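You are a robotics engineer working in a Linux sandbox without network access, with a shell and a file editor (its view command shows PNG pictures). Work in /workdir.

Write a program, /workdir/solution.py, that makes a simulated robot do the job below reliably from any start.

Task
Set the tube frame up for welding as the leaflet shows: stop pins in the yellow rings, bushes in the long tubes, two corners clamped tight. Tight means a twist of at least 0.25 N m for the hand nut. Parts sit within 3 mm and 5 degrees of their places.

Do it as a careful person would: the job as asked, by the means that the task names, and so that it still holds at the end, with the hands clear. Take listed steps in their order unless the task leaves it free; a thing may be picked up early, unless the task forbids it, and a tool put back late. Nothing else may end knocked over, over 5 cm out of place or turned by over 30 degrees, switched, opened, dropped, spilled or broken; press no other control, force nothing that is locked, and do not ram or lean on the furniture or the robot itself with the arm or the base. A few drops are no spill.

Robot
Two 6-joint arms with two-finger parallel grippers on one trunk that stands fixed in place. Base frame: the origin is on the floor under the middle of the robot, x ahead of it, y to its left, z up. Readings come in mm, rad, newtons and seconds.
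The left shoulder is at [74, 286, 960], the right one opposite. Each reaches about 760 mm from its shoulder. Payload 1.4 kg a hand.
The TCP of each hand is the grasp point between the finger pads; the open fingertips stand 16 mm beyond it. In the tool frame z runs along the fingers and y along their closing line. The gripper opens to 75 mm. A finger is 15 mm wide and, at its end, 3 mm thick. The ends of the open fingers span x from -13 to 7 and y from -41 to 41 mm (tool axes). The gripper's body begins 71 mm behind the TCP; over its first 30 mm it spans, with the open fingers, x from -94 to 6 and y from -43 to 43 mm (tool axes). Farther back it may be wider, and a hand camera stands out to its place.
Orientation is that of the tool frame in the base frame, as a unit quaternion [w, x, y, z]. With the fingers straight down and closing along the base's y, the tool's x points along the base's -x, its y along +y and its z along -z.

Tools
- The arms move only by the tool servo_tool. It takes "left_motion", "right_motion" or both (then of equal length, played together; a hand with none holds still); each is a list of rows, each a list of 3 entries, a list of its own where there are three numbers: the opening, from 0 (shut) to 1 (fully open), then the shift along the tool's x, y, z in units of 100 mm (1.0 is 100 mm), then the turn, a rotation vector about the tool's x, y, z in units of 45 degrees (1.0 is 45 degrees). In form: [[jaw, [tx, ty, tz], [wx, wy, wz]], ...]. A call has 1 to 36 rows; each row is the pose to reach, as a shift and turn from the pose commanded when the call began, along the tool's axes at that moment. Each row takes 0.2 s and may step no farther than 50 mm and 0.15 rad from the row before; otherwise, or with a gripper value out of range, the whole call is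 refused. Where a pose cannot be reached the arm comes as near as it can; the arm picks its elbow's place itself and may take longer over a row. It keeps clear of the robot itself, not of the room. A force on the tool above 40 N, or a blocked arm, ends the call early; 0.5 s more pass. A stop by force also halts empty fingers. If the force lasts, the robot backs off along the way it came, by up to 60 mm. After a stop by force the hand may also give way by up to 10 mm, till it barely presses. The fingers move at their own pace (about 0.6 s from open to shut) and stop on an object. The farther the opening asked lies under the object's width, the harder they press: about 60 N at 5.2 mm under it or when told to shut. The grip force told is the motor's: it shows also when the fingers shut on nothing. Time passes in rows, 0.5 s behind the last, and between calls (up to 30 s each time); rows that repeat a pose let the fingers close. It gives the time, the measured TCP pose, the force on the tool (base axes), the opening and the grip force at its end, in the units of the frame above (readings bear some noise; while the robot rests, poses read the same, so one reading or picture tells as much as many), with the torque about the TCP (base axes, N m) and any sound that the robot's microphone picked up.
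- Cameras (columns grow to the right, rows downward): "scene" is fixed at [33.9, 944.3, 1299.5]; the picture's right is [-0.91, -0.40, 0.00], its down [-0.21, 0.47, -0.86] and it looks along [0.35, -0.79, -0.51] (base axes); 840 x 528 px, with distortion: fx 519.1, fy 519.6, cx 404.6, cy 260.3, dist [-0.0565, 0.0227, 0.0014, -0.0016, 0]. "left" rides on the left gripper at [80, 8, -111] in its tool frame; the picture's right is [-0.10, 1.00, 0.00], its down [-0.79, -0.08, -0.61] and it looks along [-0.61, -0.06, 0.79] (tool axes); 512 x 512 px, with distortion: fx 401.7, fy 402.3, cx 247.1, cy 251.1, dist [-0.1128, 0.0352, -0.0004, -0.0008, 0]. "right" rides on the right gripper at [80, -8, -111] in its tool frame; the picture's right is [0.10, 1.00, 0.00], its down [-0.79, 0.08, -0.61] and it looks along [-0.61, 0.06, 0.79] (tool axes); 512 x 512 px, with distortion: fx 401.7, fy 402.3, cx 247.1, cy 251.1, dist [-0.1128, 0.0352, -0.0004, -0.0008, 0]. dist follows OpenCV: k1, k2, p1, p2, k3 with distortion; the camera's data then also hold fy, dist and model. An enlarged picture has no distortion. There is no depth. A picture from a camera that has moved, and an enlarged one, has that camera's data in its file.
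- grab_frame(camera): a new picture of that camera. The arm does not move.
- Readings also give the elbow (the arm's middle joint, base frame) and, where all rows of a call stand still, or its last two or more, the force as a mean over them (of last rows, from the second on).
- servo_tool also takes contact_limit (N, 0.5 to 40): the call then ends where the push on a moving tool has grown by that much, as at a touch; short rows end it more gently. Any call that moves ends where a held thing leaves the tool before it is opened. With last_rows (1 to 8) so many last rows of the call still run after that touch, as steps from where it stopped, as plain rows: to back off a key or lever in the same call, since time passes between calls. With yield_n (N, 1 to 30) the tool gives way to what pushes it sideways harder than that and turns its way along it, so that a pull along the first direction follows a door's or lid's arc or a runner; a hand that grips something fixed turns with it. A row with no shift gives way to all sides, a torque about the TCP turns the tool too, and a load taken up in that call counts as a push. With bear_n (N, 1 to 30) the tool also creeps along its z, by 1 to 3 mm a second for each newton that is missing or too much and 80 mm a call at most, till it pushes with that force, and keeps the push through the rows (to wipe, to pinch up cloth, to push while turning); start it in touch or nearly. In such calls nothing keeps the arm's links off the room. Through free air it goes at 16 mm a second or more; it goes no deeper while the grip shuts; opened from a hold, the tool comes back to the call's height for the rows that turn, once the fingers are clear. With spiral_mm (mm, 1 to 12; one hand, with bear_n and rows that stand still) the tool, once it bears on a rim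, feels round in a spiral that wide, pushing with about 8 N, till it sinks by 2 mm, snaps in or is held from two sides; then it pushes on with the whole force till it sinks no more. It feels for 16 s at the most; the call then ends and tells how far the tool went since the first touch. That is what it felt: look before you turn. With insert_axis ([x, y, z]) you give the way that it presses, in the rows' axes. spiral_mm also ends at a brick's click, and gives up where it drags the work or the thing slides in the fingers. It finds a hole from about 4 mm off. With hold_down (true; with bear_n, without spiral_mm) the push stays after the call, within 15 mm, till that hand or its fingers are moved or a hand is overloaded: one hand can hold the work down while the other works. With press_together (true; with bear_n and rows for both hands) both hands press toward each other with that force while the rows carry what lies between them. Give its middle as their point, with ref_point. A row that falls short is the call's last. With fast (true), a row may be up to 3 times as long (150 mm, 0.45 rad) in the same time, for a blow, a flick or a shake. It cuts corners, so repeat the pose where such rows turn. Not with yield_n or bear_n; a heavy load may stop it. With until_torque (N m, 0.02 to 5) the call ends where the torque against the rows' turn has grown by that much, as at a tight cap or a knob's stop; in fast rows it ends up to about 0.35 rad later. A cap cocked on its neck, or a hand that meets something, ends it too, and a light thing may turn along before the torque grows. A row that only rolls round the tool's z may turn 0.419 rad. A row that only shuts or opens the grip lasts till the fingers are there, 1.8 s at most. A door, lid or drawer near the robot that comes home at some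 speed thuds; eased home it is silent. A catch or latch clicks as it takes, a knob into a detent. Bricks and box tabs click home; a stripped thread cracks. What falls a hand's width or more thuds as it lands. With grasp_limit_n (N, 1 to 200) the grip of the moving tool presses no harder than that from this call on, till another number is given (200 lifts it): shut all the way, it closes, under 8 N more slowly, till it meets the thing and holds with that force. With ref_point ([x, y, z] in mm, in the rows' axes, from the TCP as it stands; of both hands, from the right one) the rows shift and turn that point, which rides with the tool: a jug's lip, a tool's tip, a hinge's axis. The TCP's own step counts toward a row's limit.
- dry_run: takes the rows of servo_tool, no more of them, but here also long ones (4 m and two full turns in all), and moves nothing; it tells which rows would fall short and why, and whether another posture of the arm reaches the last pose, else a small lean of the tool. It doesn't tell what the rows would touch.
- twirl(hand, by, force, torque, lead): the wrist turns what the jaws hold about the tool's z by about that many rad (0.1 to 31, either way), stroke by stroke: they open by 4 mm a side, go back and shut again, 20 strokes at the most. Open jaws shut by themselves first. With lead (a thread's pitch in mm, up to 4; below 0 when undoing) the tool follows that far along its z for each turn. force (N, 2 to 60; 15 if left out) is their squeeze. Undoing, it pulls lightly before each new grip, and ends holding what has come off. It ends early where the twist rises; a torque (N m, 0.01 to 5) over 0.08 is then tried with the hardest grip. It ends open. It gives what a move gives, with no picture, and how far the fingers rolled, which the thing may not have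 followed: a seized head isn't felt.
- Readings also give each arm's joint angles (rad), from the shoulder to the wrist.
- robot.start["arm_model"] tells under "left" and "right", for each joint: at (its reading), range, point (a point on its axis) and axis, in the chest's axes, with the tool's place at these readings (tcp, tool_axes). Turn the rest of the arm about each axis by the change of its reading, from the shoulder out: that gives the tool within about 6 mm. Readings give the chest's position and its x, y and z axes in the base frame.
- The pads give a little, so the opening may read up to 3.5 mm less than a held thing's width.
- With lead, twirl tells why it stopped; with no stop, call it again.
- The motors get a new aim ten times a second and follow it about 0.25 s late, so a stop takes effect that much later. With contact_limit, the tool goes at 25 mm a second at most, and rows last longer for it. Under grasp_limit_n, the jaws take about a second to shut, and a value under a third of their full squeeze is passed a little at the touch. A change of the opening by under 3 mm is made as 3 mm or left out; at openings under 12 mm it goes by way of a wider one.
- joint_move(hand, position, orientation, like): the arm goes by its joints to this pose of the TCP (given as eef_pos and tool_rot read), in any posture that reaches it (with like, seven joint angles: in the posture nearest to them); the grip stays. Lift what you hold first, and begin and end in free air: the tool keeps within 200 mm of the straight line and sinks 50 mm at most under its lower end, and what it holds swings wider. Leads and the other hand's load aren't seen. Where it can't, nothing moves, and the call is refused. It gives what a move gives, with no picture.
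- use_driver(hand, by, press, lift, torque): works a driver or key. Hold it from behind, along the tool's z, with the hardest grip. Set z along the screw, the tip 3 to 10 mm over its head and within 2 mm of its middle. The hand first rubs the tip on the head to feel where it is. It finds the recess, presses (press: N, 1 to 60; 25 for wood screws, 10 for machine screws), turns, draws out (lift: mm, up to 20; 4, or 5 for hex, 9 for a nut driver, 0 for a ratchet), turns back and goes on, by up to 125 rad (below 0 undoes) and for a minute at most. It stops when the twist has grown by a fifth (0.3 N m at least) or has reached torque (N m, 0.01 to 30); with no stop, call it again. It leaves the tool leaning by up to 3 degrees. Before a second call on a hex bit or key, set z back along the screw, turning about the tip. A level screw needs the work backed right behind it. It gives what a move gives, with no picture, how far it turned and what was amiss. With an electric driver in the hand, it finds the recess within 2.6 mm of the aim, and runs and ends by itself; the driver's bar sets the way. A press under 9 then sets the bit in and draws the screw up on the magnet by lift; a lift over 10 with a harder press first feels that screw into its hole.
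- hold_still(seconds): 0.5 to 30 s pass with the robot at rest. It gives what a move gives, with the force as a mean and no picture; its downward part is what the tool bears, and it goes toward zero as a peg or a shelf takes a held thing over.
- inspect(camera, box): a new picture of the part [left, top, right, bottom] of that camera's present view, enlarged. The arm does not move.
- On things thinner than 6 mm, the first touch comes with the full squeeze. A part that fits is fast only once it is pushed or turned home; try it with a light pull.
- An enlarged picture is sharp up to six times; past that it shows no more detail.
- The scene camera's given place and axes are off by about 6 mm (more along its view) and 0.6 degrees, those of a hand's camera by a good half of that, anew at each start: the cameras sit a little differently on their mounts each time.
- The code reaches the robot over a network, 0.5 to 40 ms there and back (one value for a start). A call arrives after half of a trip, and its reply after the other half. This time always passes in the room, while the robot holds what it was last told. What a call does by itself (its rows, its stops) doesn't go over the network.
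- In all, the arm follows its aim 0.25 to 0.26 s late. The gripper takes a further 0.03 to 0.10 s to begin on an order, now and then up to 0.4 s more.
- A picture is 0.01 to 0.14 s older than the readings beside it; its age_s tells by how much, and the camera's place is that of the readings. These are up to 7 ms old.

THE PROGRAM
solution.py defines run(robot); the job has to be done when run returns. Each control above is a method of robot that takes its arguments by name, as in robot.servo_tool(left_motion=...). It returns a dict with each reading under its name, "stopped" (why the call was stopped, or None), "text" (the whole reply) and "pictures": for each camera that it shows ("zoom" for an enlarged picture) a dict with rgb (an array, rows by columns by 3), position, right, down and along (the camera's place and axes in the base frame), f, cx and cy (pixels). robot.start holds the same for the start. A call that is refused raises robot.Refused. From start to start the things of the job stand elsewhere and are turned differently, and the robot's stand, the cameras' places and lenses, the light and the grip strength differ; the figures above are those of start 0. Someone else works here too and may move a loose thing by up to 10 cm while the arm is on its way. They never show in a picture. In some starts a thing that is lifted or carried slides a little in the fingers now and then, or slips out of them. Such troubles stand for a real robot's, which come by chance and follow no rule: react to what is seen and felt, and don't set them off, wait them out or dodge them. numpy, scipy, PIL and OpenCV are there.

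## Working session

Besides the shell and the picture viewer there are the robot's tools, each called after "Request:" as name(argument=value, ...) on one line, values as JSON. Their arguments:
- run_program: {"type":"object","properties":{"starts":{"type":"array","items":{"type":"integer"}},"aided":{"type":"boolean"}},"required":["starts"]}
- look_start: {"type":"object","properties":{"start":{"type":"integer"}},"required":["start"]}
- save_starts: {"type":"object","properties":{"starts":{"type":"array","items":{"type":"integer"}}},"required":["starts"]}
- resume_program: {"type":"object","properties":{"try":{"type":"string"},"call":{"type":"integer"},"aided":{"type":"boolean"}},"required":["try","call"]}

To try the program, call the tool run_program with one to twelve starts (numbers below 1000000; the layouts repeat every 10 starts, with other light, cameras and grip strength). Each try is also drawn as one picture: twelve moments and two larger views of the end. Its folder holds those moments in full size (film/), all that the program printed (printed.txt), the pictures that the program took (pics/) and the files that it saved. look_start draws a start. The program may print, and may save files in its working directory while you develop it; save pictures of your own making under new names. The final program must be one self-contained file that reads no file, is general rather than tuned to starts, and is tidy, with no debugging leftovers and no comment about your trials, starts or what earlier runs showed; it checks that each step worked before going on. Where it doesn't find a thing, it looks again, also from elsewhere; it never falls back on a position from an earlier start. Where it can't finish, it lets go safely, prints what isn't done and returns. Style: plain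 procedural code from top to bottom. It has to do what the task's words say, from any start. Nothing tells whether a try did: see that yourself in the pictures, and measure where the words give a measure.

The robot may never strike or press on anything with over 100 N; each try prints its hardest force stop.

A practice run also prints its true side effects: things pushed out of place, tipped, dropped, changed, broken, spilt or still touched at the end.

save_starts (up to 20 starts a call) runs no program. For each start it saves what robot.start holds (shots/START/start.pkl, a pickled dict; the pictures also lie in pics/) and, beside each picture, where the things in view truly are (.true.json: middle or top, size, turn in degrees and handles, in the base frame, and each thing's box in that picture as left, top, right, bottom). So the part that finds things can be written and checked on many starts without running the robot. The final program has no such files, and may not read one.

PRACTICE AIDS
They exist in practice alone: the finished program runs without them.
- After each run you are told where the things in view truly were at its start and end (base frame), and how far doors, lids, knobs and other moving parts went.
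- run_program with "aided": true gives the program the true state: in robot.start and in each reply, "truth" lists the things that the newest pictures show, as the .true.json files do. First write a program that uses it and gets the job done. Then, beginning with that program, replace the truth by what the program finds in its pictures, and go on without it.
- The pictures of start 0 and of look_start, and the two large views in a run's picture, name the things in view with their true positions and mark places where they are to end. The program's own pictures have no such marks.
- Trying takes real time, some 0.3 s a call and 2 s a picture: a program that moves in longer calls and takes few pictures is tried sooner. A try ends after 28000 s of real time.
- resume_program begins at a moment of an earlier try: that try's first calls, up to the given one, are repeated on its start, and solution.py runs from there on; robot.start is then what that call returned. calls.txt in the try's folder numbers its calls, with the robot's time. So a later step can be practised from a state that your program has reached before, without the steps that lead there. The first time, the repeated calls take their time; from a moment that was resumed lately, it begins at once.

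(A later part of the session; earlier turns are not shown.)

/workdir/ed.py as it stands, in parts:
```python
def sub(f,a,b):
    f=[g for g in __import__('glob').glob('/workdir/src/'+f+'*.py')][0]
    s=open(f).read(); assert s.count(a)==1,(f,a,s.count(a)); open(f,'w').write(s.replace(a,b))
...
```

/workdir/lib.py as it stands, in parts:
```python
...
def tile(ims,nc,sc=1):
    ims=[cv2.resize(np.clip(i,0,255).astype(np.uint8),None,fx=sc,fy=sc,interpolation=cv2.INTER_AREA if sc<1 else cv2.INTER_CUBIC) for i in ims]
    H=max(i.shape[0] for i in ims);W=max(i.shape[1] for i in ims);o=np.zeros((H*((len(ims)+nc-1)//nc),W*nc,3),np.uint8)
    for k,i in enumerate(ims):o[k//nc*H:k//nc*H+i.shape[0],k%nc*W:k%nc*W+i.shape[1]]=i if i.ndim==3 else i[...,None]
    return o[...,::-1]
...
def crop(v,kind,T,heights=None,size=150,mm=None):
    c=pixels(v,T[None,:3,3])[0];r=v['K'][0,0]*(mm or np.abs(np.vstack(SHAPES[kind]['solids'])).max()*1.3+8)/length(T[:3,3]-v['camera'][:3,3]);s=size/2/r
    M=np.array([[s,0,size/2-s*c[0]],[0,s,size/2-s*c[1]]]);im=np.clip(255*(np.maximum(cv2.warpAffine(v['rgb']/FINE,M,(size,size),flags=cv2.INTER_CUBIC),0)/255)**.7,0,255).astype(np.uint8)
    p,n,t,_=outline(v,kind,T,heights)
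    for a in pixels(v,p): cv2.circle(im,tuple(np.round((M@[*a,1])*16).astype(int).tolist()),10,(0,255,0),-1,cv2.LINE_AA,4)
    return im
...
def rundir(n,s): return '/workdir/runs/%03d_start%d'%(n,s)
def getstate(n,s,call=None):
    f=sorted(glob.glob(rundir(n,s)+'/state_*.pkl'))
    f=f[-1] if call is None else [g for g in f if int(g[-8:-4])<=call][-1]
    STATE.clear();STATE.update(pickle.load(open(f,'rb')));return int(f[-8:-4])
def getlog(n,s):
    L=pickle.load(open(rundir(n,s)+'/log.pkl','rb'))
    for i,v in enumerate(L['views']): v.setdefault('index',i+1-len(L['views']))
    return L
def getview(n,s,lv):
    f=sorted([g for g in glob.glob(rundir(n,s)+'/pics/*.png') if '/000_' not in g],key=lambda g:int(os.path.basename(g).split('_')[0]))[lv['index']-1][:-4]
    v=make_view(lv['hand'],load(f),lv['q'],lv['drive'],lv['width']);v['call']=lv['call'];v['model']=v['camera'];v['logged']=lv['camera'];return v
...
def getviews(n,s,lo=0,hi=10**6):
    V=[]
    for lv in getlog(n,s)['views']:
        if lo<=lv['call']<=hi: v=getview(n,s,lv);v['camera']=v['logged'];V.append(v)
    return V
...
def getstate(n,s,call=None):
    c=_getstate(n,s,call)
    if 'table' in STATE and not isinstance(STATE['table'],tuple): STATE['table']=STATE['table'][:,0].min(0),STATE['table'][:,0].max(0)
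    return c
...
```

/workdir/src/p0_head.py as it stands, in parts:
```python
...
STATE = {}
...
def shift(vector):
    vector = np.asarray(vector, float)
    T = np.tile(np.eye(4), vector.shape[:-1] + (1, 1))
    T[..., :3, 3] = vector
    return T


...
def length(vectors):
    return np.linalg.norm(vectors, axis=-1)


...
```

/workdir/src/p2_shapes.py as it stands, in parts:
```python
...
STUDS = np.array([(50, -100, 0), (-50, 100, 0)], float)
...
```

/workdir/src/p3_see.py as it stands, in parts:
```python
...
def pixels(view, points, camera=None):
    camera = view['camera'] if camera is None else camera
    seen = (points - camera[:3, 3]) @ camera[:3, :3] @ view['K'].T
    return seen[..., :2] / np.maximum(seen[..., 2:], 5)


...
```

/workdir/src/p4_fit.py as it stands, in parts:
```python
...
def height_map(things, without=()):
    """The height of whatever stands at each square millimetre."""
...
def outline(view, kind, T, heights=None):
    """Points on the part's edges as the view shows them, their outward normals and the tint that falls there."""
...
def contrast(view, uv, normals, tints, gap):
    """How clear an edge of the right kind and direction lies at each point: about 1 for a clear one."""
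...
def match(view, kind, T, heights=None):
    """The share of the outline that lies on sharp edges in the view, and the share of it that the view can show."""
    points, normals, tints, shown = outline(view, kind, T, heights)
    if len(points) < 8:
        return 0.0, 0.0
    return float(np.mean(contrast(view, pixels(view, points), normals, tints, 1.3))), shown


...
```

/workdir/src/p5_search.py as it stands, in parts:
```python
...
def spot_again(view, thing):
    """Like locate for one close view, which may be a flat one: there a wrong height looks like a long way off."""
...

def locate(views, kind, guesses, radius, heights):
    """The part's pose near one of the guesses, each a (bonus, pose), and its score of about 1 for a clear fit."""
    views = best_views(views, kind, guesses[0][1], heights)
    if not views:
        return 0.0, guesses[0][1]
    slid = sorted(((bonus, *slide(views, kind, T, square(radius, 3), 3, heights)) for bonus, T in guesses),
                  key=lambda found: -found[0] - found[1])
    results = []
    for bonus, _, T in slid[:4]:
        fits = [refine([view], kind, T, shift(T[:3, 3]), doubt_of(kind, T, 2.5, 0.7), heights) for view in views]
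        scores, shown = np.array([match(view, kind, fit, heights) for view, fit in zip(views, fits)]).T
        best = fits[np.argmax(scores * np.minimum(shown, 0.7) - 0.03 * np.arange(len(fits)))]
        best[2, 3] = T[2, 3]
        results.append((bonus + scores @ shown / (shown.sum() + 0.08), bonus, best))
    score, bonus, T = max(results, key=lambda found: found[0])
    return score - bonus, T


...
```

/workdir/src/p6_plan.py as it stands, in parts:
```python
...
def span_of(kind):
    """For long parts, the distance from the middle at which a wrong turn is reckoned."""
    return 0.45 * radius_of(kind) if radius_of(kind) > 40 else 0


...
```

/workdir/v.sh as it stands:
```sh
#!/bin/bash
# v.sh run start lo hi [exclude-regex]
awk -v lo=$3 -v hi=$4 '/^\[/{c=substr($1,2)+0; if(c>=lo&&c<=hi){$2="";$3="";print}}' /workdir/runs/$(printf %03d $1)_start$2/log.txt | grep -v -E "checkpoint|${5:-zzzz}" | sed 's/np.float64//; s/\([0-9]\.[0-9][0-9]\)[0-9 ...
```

```bash
cd /workdir && cat src/p0_head.py src/p3_see.py; cat ed.py build.py lint.py
```

```text
"""Set a tube frame up for welding on a hole plate, with two soft arms and their hand cameras.

Lengths are in mm, angles in rad unless they are named degrees, poses are 4 x 4 matrices.
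The world frame lies in the middle of the plate's top, x away from the robot, y along the plate.
"""
import functools
import itertools

import cv2
import numpy as np
from scipy.optimize import least_squares
from scipy.spatial.transform import Rotation

DEG = np.pi / 180
X, Y, Z = np.eye(3)
STATE = {}


# ---------------------------------------------------------------- poses

def turn(vector):
    vector = np.asarray(vector, float)
    T = np.tile(np.eye(4), vector.shape[:-1] + (1, 1))
    T[..., :3, :3] = Rotation.from_rotvec(vector.reshape(-1, 3)).as_matrix().reshape(vector.shape + (3,))
    return T


def spin(axis, angle):
    return turn(np.multiply.outer(angle, axis))


def shift(vector):
    vector = np.asarray(vector, float)
    T = np.tile(np.eye(4), vector.shape[:-1] + (1, 1))
    T[..., :3, 3] = vector
    return T


def inverse(T):
    return np.linalg.inv(T)


def carry(T, points):
    return np.asarray(points, float) @ np.swapaxes(T[..., :3, :3], -1, -2) + T[..., None, :3, 3]


def pose_of(step):
    return shift(step[..., :3]) @ turn(step[..., 3:])


def step_of(T):
    rotation = Rotation.from_matrix(T[..., :3, :3].reshape(-1, 3, 3)).as_rotvec()
    return np.concatenate([T[..., :3, 3], rotation.reshape(T.shape[:-2] + (3,))], -1)


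def length(vectors):
    return np.linalg.norm(vectors, axis=-1)


def unit(vector):
    return vector / (length(vector) + 1e-9)


def yaw_of(T):
    return np.arctan2(T[1, 0], T[0, 0])


def about(place, angle):
    """The turn about the vertical through the place."""
    return shift(place) @ spin(Z, angle) @ shift(-place)


def downward(place, yaw, lean=0.0):
    """Tool pose with the fingers down, leaning towards the direction yaw, the camera behind them."""
    return shift(place) @ spin(Z, yaw) @ spin(Y, np.pi - lean)


# ---------------------------------------------------------------- pictures

FINE = np.float32(64)


def make_view(hand, picture, q, drive, width):
    """A picture without distortion, with the camera's pose and the mask of what the hand itself hides."""
    rgb = picture['rgb'].astype(np.float32)
    K = np.array([[picture['f'], 0, picture['cx']], [0, picture.get('fy', picture['f']), picture['cy']], [0, 0, 1]])
    free = np.ones(rgb.shape[:2], np.uint8)
    if 'dist' in picture:
        wider = K + [[0, 0, 24], [0, 0, 24], [0, 0, 0]]
        maps = cv2.initUndistortRectifyMap(K, np.array(picture['dist']), None, wider, (560, 560), cv2.CV_32FC1)
        rgb = cv2.remap(rgb, *maps, cv2.INTER_CUBIC, borderMode=cv2.BORDER_REPLICATE)
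        free, K = cv2.remap(free, *maps, cv2.INTER_NEAREST), wider
    rgb = cv2.GaussianBlur(rgb, (0, 0), 0.7)
    grain = np.median(length(rgb[40:-43:3, 40:-40:3] - rgb[43:-40:3, 40:-40:3])) / 3 ** 0.5
    view = dict(hand=hand, rgb=np.uint16(rgb.clip(0) * FINE), grain=grain, K=K, q=q, drive=drive, width=width, frame=free)
    place_view(view)
    return view


def place_view(view):
    hand = view['hand']
    view['camera'] = true_tool(hand, view['q'], view['drive']) @ mount(hand)
    hidden = 1 - view['frame']
    for solid in finger_solids(view['width']) + [box((-95, 8), (-65, 65), (-80, -68))]:
        corners = pixels(view, solid, mount(hand))
        cv2.fillConvexPoly(hidden, cv2.convexHull(np.round(corners).astype(np.int32)), 1)
    grow = 2 * round(view['K'][0, 0] / 130) + 1
    view['free'] = 1 - cv2.dilate(hidden, np.ones((grow, grow), np.uint8), borderValue=1)


def pixels(view, points, camera=None):
    camera = view['camera'] if camera is None else camera
    seen = (points - camera[:3, 3]) @ camera[:3, :3] @ view['K'].T
    return seen[..., :2] / np.maximum(seen[..., 2:], 5)


def on_plane(view, uv, z, camera=None):
    camera = view['camera'] if camera is None else camera
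    rays = np.c_[uv, np.ones(len(uv))] @ inverse(view['K']).T @ camera[:3, :3].T
    return camera[:3, 3] + rays * (z - camera[2, 3]) / np.minimum(rays[:, 2:], -1e-3)


def sample(image, uv, mode=cv2.INTER_LINEAR):
    if not uv.size:
        return np.zeros(uv.shape[:-1] + image.shape[2:])
    flat = np.clip(uv, -9, 9999).astype(np.float32).reshape(-1, uv.shape[-2], 2)
    return cv2.remap(image, flat, None, mode).reshape(uv.shape[:-1] + image.shape[2:])


def colours_at(view, uv, mode=cv2.INTER_LINEAR):
    return sample(view['rgb'], uv, mode) / FINE


def visible(view, uv):
    return sample(view['free'], uv, cv2.INTER_NEAREST) > 0


def steepest(falls, offsets, liking=1.0):
    """Where each row of falls peaks, between its samples, and how high."""
    best = (falls * liking)[..., 1:-1].argmax(-1)[..., None] + 1
    before, peak, after = (np.take_along_axis(falls, best + k, -1)[..., 0] for k in (-1, 0, 1))
    between = np.clip(0.5 * (after - before) / np.maximum(2 * peak - before - after, 1e-6), -0.5, 0.5)
    return offsets[best[..., 0]] + between * (offsets[1] - offsets[0]), peak


# ---------------------------------------------------------------- the plate, and the arms' errors from it

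def dark_spots(view):
    """Middles of round dark spots, and whether yellow surrounds each."""
    rgb = view['rgb'] / FINE
    grey = rgb @ BRIGHT
    ground = cv2.morphologyEx(grey, cv2.MORPH_CLOSE, np.ones((51, 51), np.uint8))
    yellow = rgb[..., :2].min(2) - rgb[..., 2] > 0.35 * rgb.max(2) + 10
    spots = []
    for border in cv2.findContours(((grey < 0.6 * ground) & ~yellow).astype(np.uint8), cv2.RETR_LIST,
                                   cv2.CHAIN_APPROX_NONE)[0]:
        area = cv2.contourArea(border)
        if not 50 < area < 4000 or not view['free'][border[:, 0, 1], border[:, 0, 0]].all():
            continue
        (u, v), (wide, high), angle = cv2.fitEllipse(border)
        if abs(area / (np.pi * wide * high / 4) - 1) < 0.08 and min(wide, high) > 0.25 * max(wide, high):
            around = cv2.ellipse2Poly((int(u), int(v)), (int(wide * .7), int(high * .7)), int(angle), 0, 360, 20)
            around = around.clip(0, len(grey) - 1)
            if not yellow[int(v), int(u)]:
                spots.append((u, v, yellow[around[:, 1], around[:, 0]].mean() > 0.5))
    spots = np.array(spots).reshape(-1, 3)
    return spots[:, :2], spots[:, 2] > 0


def camera_from(view, uv, points, camera, spread):
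    """The camera pose that shows the points at uv, and the weight of that finding, about the tool's point."""
    tool = camera @ inverse(mount(view['hand']))
    scale = spread * np.array([1, 1, 1, 0.004, 0.004, 0.004])

    def moved(step):
        return tool @ pose_of(step * scale) @ mount(view['hand'])

    found = least_squares(lambda step: np.r_[(pixels(view, points, moved(step)) - uv).ravel() / 0.25, step],
                          np.zeros(6), loss='soft_l1', f_scale=2)
    return moved(found.x), inverse(found.jac.T @ found.jac) * np.outer(scale, scale)


def match_holes(view):
    """The camera's pose from the plate's holes and rings when the arm's errors are still unknown."""
    uv, ringed = dark_spots(view)
    if ringed.sum() < 2 or len(uv) < 10:
        return None
    spots = on_plane(view, uv, 0)
    steps = (spots[:, None] - spots).reshape(-1, 3)
    steps = steps[abs(length(steps) - 50) < 9]
    if len(steps) < 10:
        return None
    yaw = np.angle(np.exp(4j * np.arctan2(steps[:, 1], steps[:, 0])).sum()) / 4
    camera = spin(Z, -yaw) @ view['camera']
    camera[2, 3] *= 50 / np.median(length(steps))

    def misses(spots):
        return length(spots[..., None, :] - GRID) + 50 * (ringed[:, None] != RINGED)

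    spots = on_plane(view, uv, 0, camera)
    slides = (GRID[RINGED] - spots[ringed, None]).reshape(-1, 3)
    scores = np.maximum(0, 1 - (misses(spots + slides[:, None]).min(2) / 15) ** 2) @ (1 + 2 * ringed)
    camera = shift(slides[np.argmax(scores - length(slides) / 30)]) @ camera
    for tolerance in (14, 8, 4, 2):
        miss = misses(on_plane(view, uv, 0, camera))
        good = miss.min(1) < tolerance
        if good.sum() < 9:
            return None
        camera = camera_from(view, uv[good], GRID[miss.argmin(1)[good]], camera, 30)[0]
    return camera if (good & ringed).sum() >= 2 else None


def measure_holes(view, camera, reach):
    """The exact middles in the picture of the holes and rings that show whole, and which they are."""
    offsets = np.arange(-reach, reach + 0.01, 0.2)
    rim = circle(1, 0)
    radii = np.where(RINGED, 15.5, 8.0)[:, None, None, None] + offsets[:, None]
    uv = pixels(view, GRID[:, None, None] + rim[:, None] * radii, camera)
    colours = colours_at(view, uv, cv2.INTER_CUBIC)
    profiles = np.where(RINGED[:, None, None], colours @ [.5, .5, -1], -colours @ BRIGHT)
    found, slope = steepest(-np.gradient(profiles, offsets, axis=-1), offsets)
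    usable = visible(view, uv).all(2) & (slope > 3)
    basis = np.c_[rim[:, :2], np.ones(len(rim))]
    holes, middles = [], []
    for hole in np.flatnonzero(usable.mean(1) > 0.75):
        weight = usable[hole] * 1.0
        for _ in range(6):
            fit = np.linalg.lstsq(basis * weight[:, None], found[hole] * weight, rcond=None)[0]
            miss = found[hole] - basis @ fit
            weight = usable[hole] / np.sqrt(1 + (miss / 0.2) ** 2)
        if (usable[hole] & (abs(miss) < 0.4)).mean() > 0.75 and abs(fit[2]) < 0.5:
            holes.append(hole)
            middles.append(GRID[hole] + [fit[0], fit[1], 0])
    return pixels(view, np.reshape(middles, (-1, 3)), camera), GRID[holes]


def sight_plate(view, camera, spread):
    """Set the view's camera by the plate's holes. Gives that as evidence on the arm's errors, or None."""
    guess = camera
    for reach in (3.5, 1.6):
        uv, holes = measure_holes(view, camera, reach)
        if len(holes) < 3:
            return None
        camera, doubt = camera_from(view, uv, holes, guess, 3)
    if np.median(length(pixels(view, holes, camera) - uv)) > 0.6:
        return None
    view['camera'] = camera_from(view, uv, holes, guess, spread)[0]
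    doubt = doubt + np.diag([0.3, 0.3, 0.2, 0.0012, 0.0012, 0.0012]) ** 2
    return view['q'], view['drive'], camera, inverse(np.linalg.cholesky(doubt))


def calibrate(hand):
    arm = STATE[hand]
    q, drive, cameras, weights = (np.array(column) for column in zip(*arm['sightings']))
    torques = weight_torques(q)

    def misses(scaled):
        errors = ERROR_MEAN + scaled.reshape(6, 6) * ERROR_SPREAD
        tools = arm_base(hand, errors) @ chain(q + joint_errors(errors, torques, drive))[-1]
        steps = step_of(inverse(tools) @ cameras @ inverse(MOUNT[hand] @ pose_of(errors[4])))
        return np.r_[(weights @ steps[..., None]).ravel(), scaled]

    start = (arm['errors'] - ERROR_MEAN) / np.maximum(ERROR_SPREAD, 1e-9)
    found = least_squares(misses, start.ravel(), loss='soft_l1', f_scale=2.5, ftol=1e-4)
    arm['errors'] = ERROR_MEAN + found.x.reshape(6, 6) * ERROR_SPREAD
    return np.median(abs(found.fun[:-36]))


def rough_plate(views):
    """The plate's middle from the yellow rings in the views, good to a few centimetres."""
    rings = [on_plane(view, uv[ringed], 0) for view in views for uv, ringed in [dark_spots(view)]]
    rings = np.vstack(rings)
    if len(rings) < 4:
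        return None
    middles = (rings[:, None] - GRID[RINGED]).reshape(-1, 3)
    miss = length(rings[:, None] - GRID[RINGED] - middles[:, None, None]).min(2)
    return middles[np.maximum(0, 1 - (miss / 40) ** 2).sum(1).argmax()]


def learn_errors(hand, views):
    sightings = STATE[hand]['sightings']
    for view in sorted(views, key=lambda view: -dark_spots(view)[1].sum()):
        place_view(view)
        camera = match_holes(view)
        sighting = None if camera is None and not sightings else sight_plate(
            view, view['camera'] if camera is None else camera, 3)
        if sighting:
            sightings.append(sighting)
            calibrate(hand)
    for view in views:
        place_view(view)
    return len(sightings) >= 5 and calibrate(hand) < 1.5


def sub(f,a,b):
    f=[g for g in __import__('glob').glob('/workdir/src/'+f+'*.py')][0]
    s=open(f).read(); assert s.count(a)==1,(f,a,s.count(a)); open(f,'w').write(s.replace(a,b))
def cut(f,a,z,b):
    f=[g for g in __import__('glob').glob('/workdir/src/'+f+'*.py')][0]
    s=open(f).read(); assert s.count(a)==1,(f,a,s.count(a)); i=s.index(a); j=s.index(z,i+1) if z else len(s); open(f,'w').write(s[:i]+b+s[j:])
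import sys,glob
s=''.join(open(f).read() for f in sorted(glob.glob('/workdir/src/p*.py')))
if sys.argv[1:]==['final']: s=''.join(l for l in s.splitlines(True) if not l.rstrip().endswith('# DBG'))
else:
    s+=open('/workdir/dbg.py').read()
    for f in sys.argv[1:]: s+=open(f).read()
open('/workdir/solution.py','w').write(s);compile(s,'solution.py','exec');print(len(s.splitlines()),'lines')
import ast,builtins,sys,symtable
src=open('/workdir/solution.py').read(); top=symtable.symtable(src,'s','exec'); G={s.get_name() for s in top.get_symbols() if s.is_assigned() or s.is_imported() or s.is_namespace()}; used=set()
def walk(t):
    for s in t.get_symbols():
        if s.is_referenced() and (s.is_global() or t is top):
            used.add(s.get_name())
            if s.get_name() not in G and not hasattr(builtins,s.get_name()): print('undefined',s.get_name(),'in',t.get_name())
    for c in t.get_children(): walk(c)
walk(top); print('unused',G-used)
```

```bash
cd /workdir && python3 - <<'E'
from ed import *
sub('p5','''def locate(views''','''def ends_fit(views, kind, T, heights):
    """How well the ends and the hole of a long part fit. Its sides fit no worse when it has slid along its length."""
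    fits = [np.ones(4)]
    for view in views if span_of(kind) else []:
        points, normals, tints, _ = outline(view, kind, T, heights)
        uv = pixels(view, points)
        runs = pixels(view, points + T[:3, 0]) - uv
        crosswise = abs((runs * normals).sum(1)) > 0.3 * length(runs)
        fits.append(contrast(view, uv[crosswise], normals[crosswise], tints[crosswise], 2))
    return np.concatenate(fits).mean()


def locate(views''')
E
cat > t75.py <<'E'
from lib import *
import re
n=int(sys.argv[1])
for s in map(int,sys.argv[2:]):
    L=open(rundir(n,s)+'/log.txt').read().split('\n');log=getlog(n,s);out=[]
    for i,l in enumerate(L):
        m=re.match(r'\[(\d+) .*MOVE (long tube|short tube|bar) \[([^\]]*)\]',l)
        if not m: continue
        c=int(m[1]);getstate(n,s,c);p=np.array(m[3].split(),float)
        t=min(STATE['things'],key=lambda t:length(t['T'][:3,3]-p))
        seen=[x for x in L[i:i+30] if ' seen ' in x]
        if not seen: continue
        c2=int(seen[0].split()[0][1:]);lv=[v for v in log['views'] if v['call']==c2][0]
        v=getview(n,s,lv);v['camera']=v['logged'];H=height_map(STATE['things'],[t])
        sc,T=spot_again(v,t);r='%s %.2f/%.2f:'%(m[2][0],sc,ends_fit([v],t['kind'],T,H))
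        T0=t['T']
        for d in (-70,-25,25,70):
            t['T']=T0@shift(d*X);sc,T=spot_again(v,t)
            r+=' %.1f/%.1f'%(sc,ends_fit([v],t['kind'],T,H)) if sc>.5 else ' -'
        out.append(r)
        if len(out)>7: break
    print(s,' | '.join(out))
E
(python3 t75.py 23 60 61 62 63 64 & python3 t75.py 23 66 67 68 69; wait) 2>&1
```

```text
66 l 1.09/1.08: 0.7/0.0 0.9/0.1 0.9/0.2 0.9/0.1 | l 1.08/1.07: 0.8/0.2 1.0/0.4 0.9/0.3 0.6/0.0 | s 1.08/1.03: - 0.7/-0.0 1.0/0.0 1.0/0.5 | s 1.09/1.06: - 0.8/-0.1 1.0/0.2 1.1/0.6 | s 1.09/1.08: 1.0/0.4 1.0/0.3 0.8/0.1 - | b 1.00/1.00: - 0.6/0.1 0.7/0.1 0.7/0.2 | b 0.99/1.00: 0.8/0.6 0.9/0.8 0.7/0.5 -
67 l 0.81/0.29: 0.7/0.0 0.8/0.1 0.8/0.1 0.7/0.1 | l 1.08/1.04: 0.8/0.0 0.9/0.1 0.9/0.2 0.7/0.1 | l 1.09/1.09: 1.0/0.3 0.9/0.1 0.9/0.2 0.8/0.2 | s 1.09/1.03: 1.0/0.1 1.0/0.3 0.8/0.2 - | s 1.08/1.02: 1.0/0.3 1.0/0.1 0.7/0.1 - | s 1.09/1.05: 0.9/0.6 0.9/0.0 0.7/-0.0 - | s 1.09/1.05: 0.9/0.7 0.9/-0.0 0.7/-0.0 - | s 1.08/1.03: 0.9/0.5 0.9/-0.0 0.7/0.0 -
68 l 1.08/1.08: 0.9/0.1 0.9/0.2 0.9/0.1 0.6/0.0 | l 1.08/1.08: 0.8/0.0 0.9/0.1 0.9/0.2 0.6/0.0 | l 1.09/1.08: 0.7/0.1 0.9/0.1 0.9/0.1 0.9/0.1 | s 1.08/1.04: - 0.7/0.0 1.0/0.1 1.0/0.6 | s 1.07/1.05: 0.9/0.2 1.0/0.0 0.7/-0.1 - | b 0.79/0.97: - - - - | b 0.98/1.00: - - 0.8/0.6 0.6/0.4
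69 l 1.08/1.08: 0.6/0.1 0.8/0.3 0.9/-0.0 0.9/0.2 | l 1.09/1.08: 0.7/0.2 0.8/0.1 0.9/0.1 0.9/0.1 | s 1.09/1.01: 1.0/0.2 1.0/0.2 0.7/0.1 - | s 1.09/1.01: 0.6/0.2 0.8/0.3 1.1/0.9 1.1/0.5 | b 1.00/1.00: - 0.6/0.1 0.8/0.1 0.8/0.4 | b 0.98/0.98: 0.8/0.6 1.0/1.0 1.0/1.0 - | b 0.97/1.00: 0.7/0.7 0.9/1.0 1.0/1.0 -
60 l 1.09/1.07: 0.7/0.1 0.9/0.2 0.9/0.1 0.9/0.2 | l 1.03/1.02: 0.7/0.1 0.9/0.2 0.9/0.0 0.8/0.0 | s 1.09/1.02: - 0.7/-0.0 1.0/0.1 1.0/0.3 | s 1.08/0.98: - 0.8/0.1 1.0/0.2 1.0/0.3 | s 1.08/1.04: 0.9/0.2 0.9/0.1 0.8/0.0 0.5/0.0 | b 1.00/1.00: 0.9/0.4 0.8/0.1 0.5/0.2 0.6/0.7 | b 0.99/0.99: 0.7/0.4 0.8/0.7 0.7/0.5 -
61 l 1.09/1.08: 0.6/0.3 0.9/0.3 0.9/0.1 1.0/0.2 | l 1.09/1.06: 0.7/0.1 0.9/0.1 0.9/0.2 0.7/0.1 | s 1.08/1.02: 1.0/0.1 1.0/0.3 0.7/0.0 - | s 1.08/1.01: - 0.8/0.0 1.0/0.2 1.0/0.0 | s 1.08/1.04: - 0.7/0.2 0.9/0.3 0.9/0.4 | b 0.95/0.93: - 0.6/0.1 0.7/0.2 0.6/0.2 | b 1.00/1.00: 0.6/0.4 0.6/0.1 0.6/0.2 -
62 l 1.06/1.05: 0.8/0.0 0.9/0.2 0.9/-0.1 0.9/0.1 | l 1.09/1.08: 0.7/0.3 0.8/0.1 0.9/0.4 0.6/-0.0 | s 1.07/1.04: - 0.7/0.4 0.9/-0.1 1.0/0.3 | s 1.08/1.07: 1.0/0.7 1.0/0.4 1.1/1.1 - | b 1.00/1.00: - 0.5/0.1 0.7/0.2 0.7/0.2 | b 0.99/1.00: - 0.6/0.2 0.8/0.6 0.7/0.4
63 l 1.09/1.08: 0.6/0.0 0.9/0.2 0.9/0.1 1.0/0.2 | l 1.09/1.07: 0.8/0.1 0.9/0.2 0.9/0.5 0.6/0.0 | s 1.08/0.99: - 0.7/0.1 1.0/0.2 1.0/0.4 | s 1.09/1.07: 1.0/0.3 1.0/0.0 0.8/0.1 - | b 1.00/1.00: - 0.5/0.1 0.7/0.2 0.5/0.2 | b 1.00/1.00: - 0.6/0.1 0.6/0.1 - | b 0.99/1.00: 0.8/0.5 0.7/0.2 1.0/1.0 -
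64 l 1.08/1.06: 0.7/-0.0 0.9/0.2 0.9/-0.0 0.9/0.1 | l 1.08/1.08: 0.9/0.0 1.0/0.2 0.9/0.2 0.6/0.1 | s 1.09/1.05: 0.9/0.5 0.9/-0.0 0.7/0.1 - | s 1.09/0.93: 0.6/0.1 0.7/0.1 1.0/0.0 1.0/0.3 | s 1.07/1.01: - 0.8/0.2 1.0/0.3 1.0/0.4 | b 0.86/0.99: - 0.6/0.1 - - | b 0.99/1.00: - 1.0/1.0 0.8/0.6 0.7/0.4
```

```bash
cd /workdir && for f in runs/02{2,3}_start*/log.txt; do awk '/ DRAG /{d=1} / seen /{if(d)printf "%s:%s ",$5,($5=="long"||$5=="short")?$7:$6; d=0}' $f; done; echo; for f in runs/02{2,3}_start*/log.txt; do awk '/ NUDGE /{d=1} / seen /{if(d)printf "%s ",($5=="long"||$5=="short")?$7:$6; d=0}' $f; done; echo; ./v.sh 23 66 186 275 'trim|sight|settled' 150
```

```text
pin:1.02 pin:0.87 pin:0.82 pin:0.78 pin:0.71 pin:0.71 pin:0.83 pin:0.91 pin:0.39 pin:0.99 bush:0.98 bar:1.0 bar:0.95 bar:0.99 washer:1.06 washer:1.04 washer:1.05 washer:1.03 washer:0.0 bush:0.99 bush:0.93 bush:1.0 bush:1.0 bush:0.85 bush:1.0 bush:0.96 bush:1.0 bush:0.97 bush:1.0 bush:0.96 bush:1.0 bush:1.0 bush:1.0 bush:1.0 long:1.09 washer:0.95 pin:0.94 pin:1.02 washer:1.06 washer:0.96 pin:0.73 bar:1.0 washer:0.72 pin:0.9 pin:0.77 bar:1.0 washer:1.1 washer:1.0 nut:1.0 
1.07 1.05 1.06 1.0 0.9 1.08 1.05 1.05 1.08 1.1 1.08 1.04 1.08 1.02 1.02 1.08 1.07 1.07 1.06 1.09 1.07 1.08 1.07 1.05 1.08 1.09 1.03 1.09 1.08 1.01 1.04 1.1 1.08 1.08 1.06 1.03 1.07 1.03 1.08 1.09 1.08 1.08 1.06 0.64 1.05 0.56 1.09 0.98 1.08 1.05 1.06 1.08 0.9 0.99 1.08 
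[187 PUT pin 0.97 [ 0. 0. -0.] [ 0.62 0.84 -0.88]
[187 MOVE pin [158.01 -37.45 -13.5 ] [ 100. -100.] left 1.9 [37/0>38/0 gaps [8, 8]]
[191 seen pin 0.15 [0. 0. 0.] [-5.62 7.35 -3.19]
[191 MISHAP a pin is not where it should be
[217 REVIEWED 10 {'pin': 0} [('pin', (0.73), array([ 174., -117., -22.]), array([-0.12, 0.99, 0. ]))]
[217 MOVE pin [ 170.06 -295.32 -13.5 ] [ 100. -100.] right 2.1 [37/0>38/0 gaps [8, 8]]
[220 seen pin 0.93 [-0. -0. 0.] [ 0.93 0.6 -0.66]
[223 closed 23.0 [-0.82 0.28 0.3 -0.25 0.01 0.24]
[227 grip 1.03 1.03 [-0.09 0.05 0.31 -0.05]
[231 dip [1.93 0.6 6.66] [ 0.54 0.22 -2.24 0.01 -0.38 0.23] [ 0.03 0.27 0.39 -0.66 0.24 0.07]
[232 pushed [ 1.21 -0.09 9.07 -0.12 -0.61 0.27] [ 0.06 0.38 0.06 -0.95 0.28 0.16]
[233 pushed [ 1.95 -0.84 0.81 -0.1 -0.73 0.39] [ 0.1 0.32 0.45 -1.44 0.25 0.16]
[236 PUT pin -0.02 [-0. -0. -0.] [3.54 9.48 1.77]
[236 MISHAP a pin is not where it was left
[245 REVIEWED 3 {} [('pin', (0.73), array([ 174., -117., -22.]), array([-0.12, 0.99, 0. ]))]
[245 MOVE pin [ -94.87 -396.04 -13.5 ] [-100. -150.] right 3.0 [9/0>9/0 gaps [8, 8]]
[247 seen pin 0.94 [ 0. 0. -0.] [-0.67 0.44 -0.9 ]
[250 closed 22.8 [-0.76 -0.16 -1.11 -0.04 0.06 0.19]
[253 grip 0.87 1.02 [-0.45 0.04 -0.39 -0.29]
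[258 dip [1.26 1.48 5.14] [ 0.51 -1.01 -5.9 0.54 0.29 0.18] [ 0.14 0.58 -0.05 0.66 -0.05 0.15]
[259 pushed [ 0.15 0.7 -0.36 0.47 0.03 -0.14] [-0.03 0.57 0.16 -0.32 -0.16 0.18]
[262 PUT pin 0.32 [-0. -0. -0.] [-4.35 1.17 -0.61]
[262 MISHAP a pin is not where it was left
[271 REVIEWED 3 {'pin': 0} [('pin', (0.84), array([-100., -150., 2.]), array([0., 0., 1.]))]
[271 MOVE pin [ -99.92 -150.02 1.5 ] [-50. 150.] left 0.6 [0/0>0/0 gaps [8, 8]]
[275 seen pin 0.95 [-0. -0. 0.] [ 0.32 -0.07 0.08]
```

```bash
cd /workdir && for f in runs/02{2,3}_start*/log.txt; do awk '/ MOVE /{if(k!=""&&m>0)printf "%s:%d ",k,m; k=$5; m=0} / MISS /{m++} END{if(m>0)printf "%s:%d",k,m; print ""}' $f; done
```

```text
pin:1 
pin:1 pin:1 bar:1 nut:1 nut:1
pin:1 
pin:2 
pin:1 short:1 bush:2 nut:1 nut:1
pin:1 pin:1 washer:2 nut:1 nut:1
pin:1 pin:1 washer:7 nut:1 nut:1
washer:1 nut:1 nut:1
bush:2 washer:3 nut:1 nut:1
bush:1 
pin:1 nut:1 nut:1
pin:1 bar:1 nut:1 nut:1
pin:1 washer:7 nut:1 nut:6
pin:2 bush:1 bar:1 washer:3 nut:1 nut:1
short:1 bar:1 washer:3 nut:1 nut:1

washer:7 nut:1 nut:1
short:8 short:8 short:8 short:8 short:8 short:8 short:8 short:8 short:8 short:8 short:8
pin:2 short:2 washer:2 nut:1 nut:1
pin:3 pin:2 nut:1 nut:1
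```

```bash
cd /workdir && for p in "23 62" "23 66" "22 56" "23 63" "23 64"; do set -- $p; echo "== $p"; ./v.sh $1 $2 0 2000 'trim|sight|settled|pushed' 130 | awk '/MOVE washer/{p=1} /MOVE nut|DRAG/{p=0} p' | grep -E "MOVE|MISS|grip|dip" | cut -c1-95 | sed 's/\] \[.*dip/x/' | awk '/MOVE/{buf=$0; n=0; next} {buf=buf"\n"$0} /MISS/{n++; if(n==3){print buf; buf=""} else if(n>3){print buf; buf=""}}' | grep -v '^$' | head -26; done
```

```text
== 23 62
[831 MOVE washer [ 199.4 -532.24 -29.5 ] [-50. 100.] right 4.2 [50/0>50/0 gaps [8, 8]]
[841 grip 1.03 1.06 [ 0.22 0.01 -0.69 -0.03]
[848 dip [0.87 0.61 4.63] [ 1.69 0.74 0.04 0.33 -0.38 0.11] [ 0.04 1.53 -0.55 0.69 -0.22 -0.04]
[850 grip 0.96 0.96 [ 0.21 0.01 -0.39 0.01]
[850 MISS 0 [4.8 5.34] 1.36 news [-1.51 0.42 0.75]
[855 dip [ 1.82 -0.1 8.21] [ 2.06 0.89 -0.23 0.53 -0.6 0.07] [-0.05 1.41 -0.04 0.27 0.06 -0.11]
[857 grip 0.97 0.97 [ 0.16 -0.03 -0.3 -0.03]
[857 MISS 1 [4.64 6.9 ] 1.08 news [ 0.58 -0.72 0.59]
[866 dip [ 1.29 -0.03 7.47] [ 1.12 0.44 -0.5 0.51 -0.74 0.16] [ 0. 1.35 -0.16 0.07 0.14 -0.1 ]
[868 grip 0.94 0.94 [ 0.16 -0.03 -0.29 -0.04]
[868 MISS 2 [4.86 5.37] 0.98 news [ 0.24 -0.22 0.11]
[875 dip [ 1.9 -0.54 7.86] [ 0.49 0.34 -0.82 0.56 0.25 0.09] [ 0.01 1.65 -0.17 -0.09 0.18 -0.05
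[877 grip 0.94 0.93 [-0.1 0.04 0.02 0.05]
[877 MISS 3 [3.62 3.81] 1.34 news [-0.22 -0.43 -0.14]
[885 dip [1.16 0.18 7.57] [ 1.77 0.75 -0.64 -0.24 -0.79 0.2 ] [ 0.05 1.44 -0.4 0.53 -0.22 -0.04
[887 grip 0.97 0.96 [-0.26 0.01 0.3 0.15]
[887 MISS 4 [2.48 7.6 ] 0.96 news [0.25 0.23 0.11]
[894 dip [1.3 0.31 6.07] [ 1.36 -0.01 -0.28 0.97 -1.25 0.31] [ 0.04 1.42 -0.4 0.34 -0.03 -0.09]
[896 grip 0.98 0.89 [ 0.28 -0.03 0.03 0.05]
[896 MISS 5 [5.74 4.36] 1.43 news [ 0.33 -0.76 -0.38]
[900 dip [ 2.01 -0.21 6.69] [ 1.86 0.33 -0.51 0.48 0.09 0.31] [ 0.06 1.37 -0.34 0.3 0.25 -0.1 ]
[902 grip 0.95 1.01 [-0.29 -0.01 -0.06 0.11]
[902 MISS 6 [6.95 7.39] 1.4 news [-1.09 0.89 0.36]
== 23 66
[783 MOVE washer [ -60.63 -474.57 -29.5 ] [-50. 100.] right 2.5 [40/0>41/0 gaps [8, 8]]
[793 grip 0.95 0.96 [ 0.22 0.17 -0.31 -0.14]
[798 dip [0.7 0.12 5.44] [-0.31 -0.59 -1.25 -0.04 0.36 0.02] [ 0.21 1.38 -0.02 -0.19 0.32 0.36]
[800 grip 1.0 1.03 [ 0.65 -0.06 -0.84 -0.26]
[800 MISS 0 [-0.59 -0.94] -0.36 news [ 0.49 -0.75 -0.5 ]
[804 dip [0.39 0.37 5.05] [-0.66 0.13 -0.12 0.04 0.48 0.24] [ 0.19 1.05 0.06 -0.27 -0.21 0.13]
[806 grip 0.97 0.95 [ 0.13 -0.13 -0.16 -0.14]
[806 MISS 1 [-0.69 -0.78] -0.02 news [-0.32 0.29 -0.5 ]
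[813 dip [ 1.2 -0.1 8.15] [ 1.74 -0.64 1.45 0.14 -0.09 0.31] [ 0.19 0.93 0.66 -0.34 0.15 0.05]
[815 grip 1.01 1.02 [ 0.25 0.03 -0.32 -0.12]
[815 MISS 2 [ 6.99 10.02] 1.03 news [-0.59 -0.55 1.42]
[822 dip [1.7 0.25 8.18] [ 0.43 -0.5 -0.44 0.12 -0.15 0.32] [ 0.18 1.08 -0.04 -0.18 0.12 0.04]
[824 grip 1.06 1.06 [-0.15 -0.08 0.21 -0.08]
[824 MISS 3 [-0.72 -1.1 ] 0.02 news [ 0.22 0.75 -0.5 ]
[829 dip [ 0.5 -0.28 3.23] [ 1.19 1.2 0.74 -0.97 0.17 0.21] [0.17 1.23 0.35 0.13 0.28 0.14]
[831 grip 0.97 0.96 [-0.66 0.13 0.88 0.14]
[831 MISS 4 [ 3.71 11.36] 0.66 news [-0.19 -0.42 0.45]
[842 dip [0.53 0.36 7.14] [-0.01 0.85 -1.25 0.33 0.44 0.38] [ 0.15 0.76 0.99 -0.98 -0.02 -0.02]
[844 grip 1.03 1.04 [ 0.37 -0.07 -0.45 -0.15]
[844 MISS 5 [-0.65 -0.89] -0.36 news [-0.1 0.9 -0.5]
[852 dip [0.56 0.01 4.82] [ 4.35 -0.47 0.8 0.03 -0.7 0.3 ] [0.15 0.9 0.43 0.4 0.05 0.03]
[854 grip 0.96 0.95 [ 0.08 -0.06 -0.08 -0.1 ]
[854 MISS 6 [ 8.79 12.53] -0.73 news [ 0.28 -0.24 -0.5 ]
== 22 56
[670 MOVE washer [ -60.43 -474.77 -29.5 ] [-50. 100.] right 2.6 [40/0>41/0 gaps [8, 8]]
[679 grip 0.89 0.9 [ 0.54 -0.18 -1. -0.22]
[685 dip [ 0.65 -0.08 2.16] [ 2.91 -0.82 0.63 -0.34 -0.47 0.28] [ 0.18 1.18 -0.42 0.48 0.17 0.2
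[687 grip 0.85 0.83 [ 0.45 -0.07 -0.59 -0.1 ]
[687 MISS 0 [ 8.35 10.97] 1.65 news [-0.9 -1.48 1.37]
[692 dip [ 0.5 -0.14 5.78] [ 0.01 0.31 -1.06 -0.34 0.25 0.29] [ 0.1 1.03 0. -0.19 -0.23 0.16]
[694 grip 0.86 0.88 [-0.07 -0.05 0.08 -0.01]
[694 MISS 1 [-0.66 -0.93] -0.38 news [ 0.26 1.5 -0.5 ]
[703 dip [1.09 0.14 5.18] [ 1.5 0.83 0.42 -0.5 -0.13 0.42] [ 0.08 0.63 0.43 -0.38 -0.27 -0.01]
[705 grip 0.81 0.79 [ 0.37 0. -0.52 -0.08]
[705 MISS 2 [ 6.24 11.54] 1.64 news [-0.75 -0.77 1.27]
[712 dip [ 1. -0.28 7.77] [-0.02 0.87 -1.14 -0.22 0.21 0.21] [ 0.01 0.53 -0.1 -0.15 -0.3 0.1 ]
[714 grip 0.88 0.88 [-0.05 -0. 0.06 0.02]
[714 MISS 3 [-1.12 -1.21] -0.28 news [ 1.59 0.17 -0.5 ]
[719 dip [ 1.14 -0.45 8.14] [ 0.35 0.34 -0.15 -0.7 0.28 0.43] [ 0.1 1.24 -0.3 0.13 -0.04 0. ]
[721 grip 0.85 0.89 [ 0.25 -0.07 -0.24 -0.05]
[721 MISS 4 [ 4.7 11.01] 1.62 news [ 0.06 -1.98 0.08]
[729 dip [ 1.02 -0.4 7.67] [ 1.24 -1.45 0.73 1.09 -0.2 0.29] [ 0.09 0.7 -0.22 0.11 0.19 0.1 ]
[731 grip 0.94 0.94 [ 0.08 -0.06 -0.16 -0.07]
[731 MISS 5 [7.79 4.79] 1.64 news [-2.41 1.65 0.82]
[741 dip [ 1.31 -1.96 4.17] [ 1. 1.32 -0.24 -0.37 -0.01 0.13] [-0.01 0.59 0.2 -0.28 -0.38 0.1 ]
[743 grip 0.91 0.93 [ 0.09 -0.06 -0.12 -0.01]
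[743 MISS 6 [ 5.23 10.5 ] 1.63 news [ 1.45 -1.44 -0.39]
== 23 63
[754 MOVE washer [ 180.4 -181.8 -29.5] [ 50. -100.] right 2.0 [38/0>38/0 gaps [8, 8]]
[765 grip 0.16 0.66 [-1.25 -0.13 -0.91 -0.15]
[769 dip [2.12 0.01 8.05] [ 2.05 0.92 0.58 -0.28 -0.48 0.08] [ 0.07 1.4 0.17 -0.08 0.19 0.05]
[771 grip 0.69 0.74 [-0.54 0.02 0.67 0.05]
[771 MISS 0 [8.88 6.93] 1.72 news [-2.09 -0.58 0.75]
[777 dip [ 2.04 -0.04 7.84] [-0.15 0.13 -1.44 -0.33 0.38 0.43] [ 0.15 1.17 -0.11 -0.06 0.16 -0.
[779 grip 0.94 0.83 [ 0.5 -0. -0.59 -0.16]
[779 MISS 1 [-1.2 -1. ] 0.25 news [ 0.62 1.19 -0.5 ]
[788 dip [1.95 0.17 7.25] [ 2.49 -0.14 0.27 -0.31 0.09 0.29] [ 0.07 1.29 -0.05 0.11 0.05 -0.03]
[790 grip 0.64 0.63 [-0.34 0.08 0.4 -0.06]
[790 MISS 2 [9. 7.33] 1.66 news [-0.19 -1.87 0.62]
== 23 64
[721 MOVE washer [-173.39 -353.72 -29.5 ] [-50. 100.] right 2.1 [37/0>38/0 gaps [8, 8]]
[729 grip 1.01 0.98 [ 0.72 -0.28 -1.47 -0.23]
[738 dip [-0.67 -0.03 1.37] [ 2.85 0.49 0.82 0.31 -0.52 0.45] [ 0.08 1.24 0.07 -0.01 0.34 0.05]
[740 grip 0.87 0.86 [ 0.02 -0.06 -0.08 -0.01]
[740 MISS 0 [ 8.34 10.08] 0.35 news [-0.22 -0.24 0.72]
[745 dip [ 0.41 -0.58 3.75] [-0.6 -0.41 -1.19 0.72 0.32 0.34] [ 0.05 1.19 -0.37 -0. 0.19 0.08]
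[747 grip 0.9 0.88 [ 0.08 0.04 -0.19 -0.04]
[747 MISS 1 [-0.46 -0.96] -0.39 news [-0.97 1.24 -0.5 ]
[755 dip [-0.1 -0.03 2.12] [ 2.89 0.89 0.87 0.31 -0.17 0.44] [ 0.01 1.28 0.29 0.14 -0.34 -0.03]
[757 grip 0.9 0.91 [ 0.05 -0.06 -0.04 -0.05]
[757 MISS 2 [ 8.59 10.1 ] 0.5 news [ 0.46 -0.99 0.73]
```

```bash
cd /workdir && ./v.sh 23 66 794 870 'trim|settled|grip|sight' 130; cat > t76.py <<'E'
from lib import *
getstate(23,66,783)
V=getviews(23,66,794,860)
ims=[]
for v in V[:8]:
    T=shift(STUDS[1]+64.5*Z)
    ims.append(crop(v,'washer',T,None,300,32))
cv2.imwrite('/tmp/m.png',tile(ims,4))
print([v['call'] for v in V])
E
python3 t76.py
```

```text
[798 dip [0.7 0.12 5.44] [-0.31 -0.59 -1.25 -0.04 0.36 0.02] [ 0.21 1.38 -0.02 -0.19 0.32 0.36]
[799 pushed [-0.44 -0.82 19.43 0.04 0.2 0.02] [ 0.21 1.61 1.97 -2.6 0.25 0.35]
[800 MISS 0 [-0.59 -0.94] -0.36 news [ 0.49 -0.75 -0.5 ]
[804 dip [0.39 0.37 5.05] [-0.66 0.13 -0.12 0.04 0.48 0.24] [ 0.19 1.05 0.06 -0.27 -0.21 0.13]
[805 pushed [-0.8 0.68 20.1 0.03 0.12 0.17] [ 0.15 1.55 1.33 -1.97 -0.23 0.14]
[806 MISS 1 [-0.69 -0.78] -0.02 news [-0.32 0.29 -0.5 ]
[813 dip [ 1.2 -0.1 8.15] [ 1.74 -0.64 1.45 0.14 -0.09 0.31] [ 0.19 0.93 0.66 -0.34 0.15 0.05]
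[814 pushed [10.41 0.2 22.36 0.11 -2.44 0.12] [0.12 0.94 1.26 0.53 0.16 0.07]
[815 MISS 2 [ 6.99 10.02] 1.03 news [-0.59 -0.55 1.42]
[822 dip [1.7 0.25 8.18] [ 0.43 -0.5 -0.44 0.12 -0.15 0.32] [ 0.18 1.08 -0.04 -0.18 0.12 0.04]
[823 pushed [ 0.57 0.24 20.09 0.11 -0.72 0.2 ] [ 0.13 1.75 0.68 -1.61 0.1 0.06]
[824 MISS 3 [-0.72 -1.1 ] 0.02 news [ 0.22 0.75 -0.5 ]
[829 dip [ 0.5 -0.28 3.23] [ 1.19 1.2 0.74 -0.97 0.17 0.21] [0.17 1.23 0.35 0.13 0.28 0.14]
[830 pushed [ 9.87 1.74 21.66 -0.8 -1.9 0.13] [ 0.09 0.89 1.88 -0.2 0.08 0.04]
[831 MISS 4 [ 3.71 11.36] 0.66 news [-0.19 -0.42 0.45]
[842 dip [0.53 0.36 7.14] [-0.01 0.85 -1.25 0.33 0.44 0.38] [ 0.15 0.76 0.99 -0.98 -0.02 -0.02]
[843 pushed [ 0.19 2.18 19.6 0.36 0.34 0.28] [ 0.05 0.85 2.41 -2.92 -0.14 -0.04]
[844 MISS 5 [-0.65 -0.89] -0.36 news [-0.1 0.9 -0.5]
[852 dip [0.56 0.01 4.82] [ 4.35 -0.47 0.8 0.03 -0.7 0.3 ] [0.15 0.9 0.43 0.4 0.05 0.03]
[853 pushed [12.77 -0.24 20.09 0.08 -2.82 0.27] [ 0.11 0.62 1.64 0.02 0. -0.04]
[854 MISS 6 [ 8.79 12.53] -0.73 news [ 0.28 -0.24 -0.5 ]
[858 dip [ 0.67 -0.04 7.38] [ 0.26 0.53 -0.41 0.02 0.24 0.15] [ 0.09 0.97 -0. 0.11 -0.34 0.14]
[859 pushed [ 0.2 -0.42 6.77 0.07 0.43 0.36] [ 0.14 0.07 1.41 -1.52 -0.34 0.02]
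[860 pushed [ 0.96 -0.31 1.86 -0.03 -0.12 0.18] [ 0.15 0.2 0.87 -1.35 -0.23 0.16]
[863 PUT washer 0.97 [ 0. -0. -0.] [-0.22 0.35 0.19]
[863 MOVE nut [-157.56 -285.96 -19. ] [-50. 100.] left 0.9 [19/0>20/0 gaps [8, 8]]
[868 seen nut 1.0 [0. 0. 0.31] [-0.57 -1.11 -0.44]
[800, 806, 815, 824, 831, 844, 854]
```

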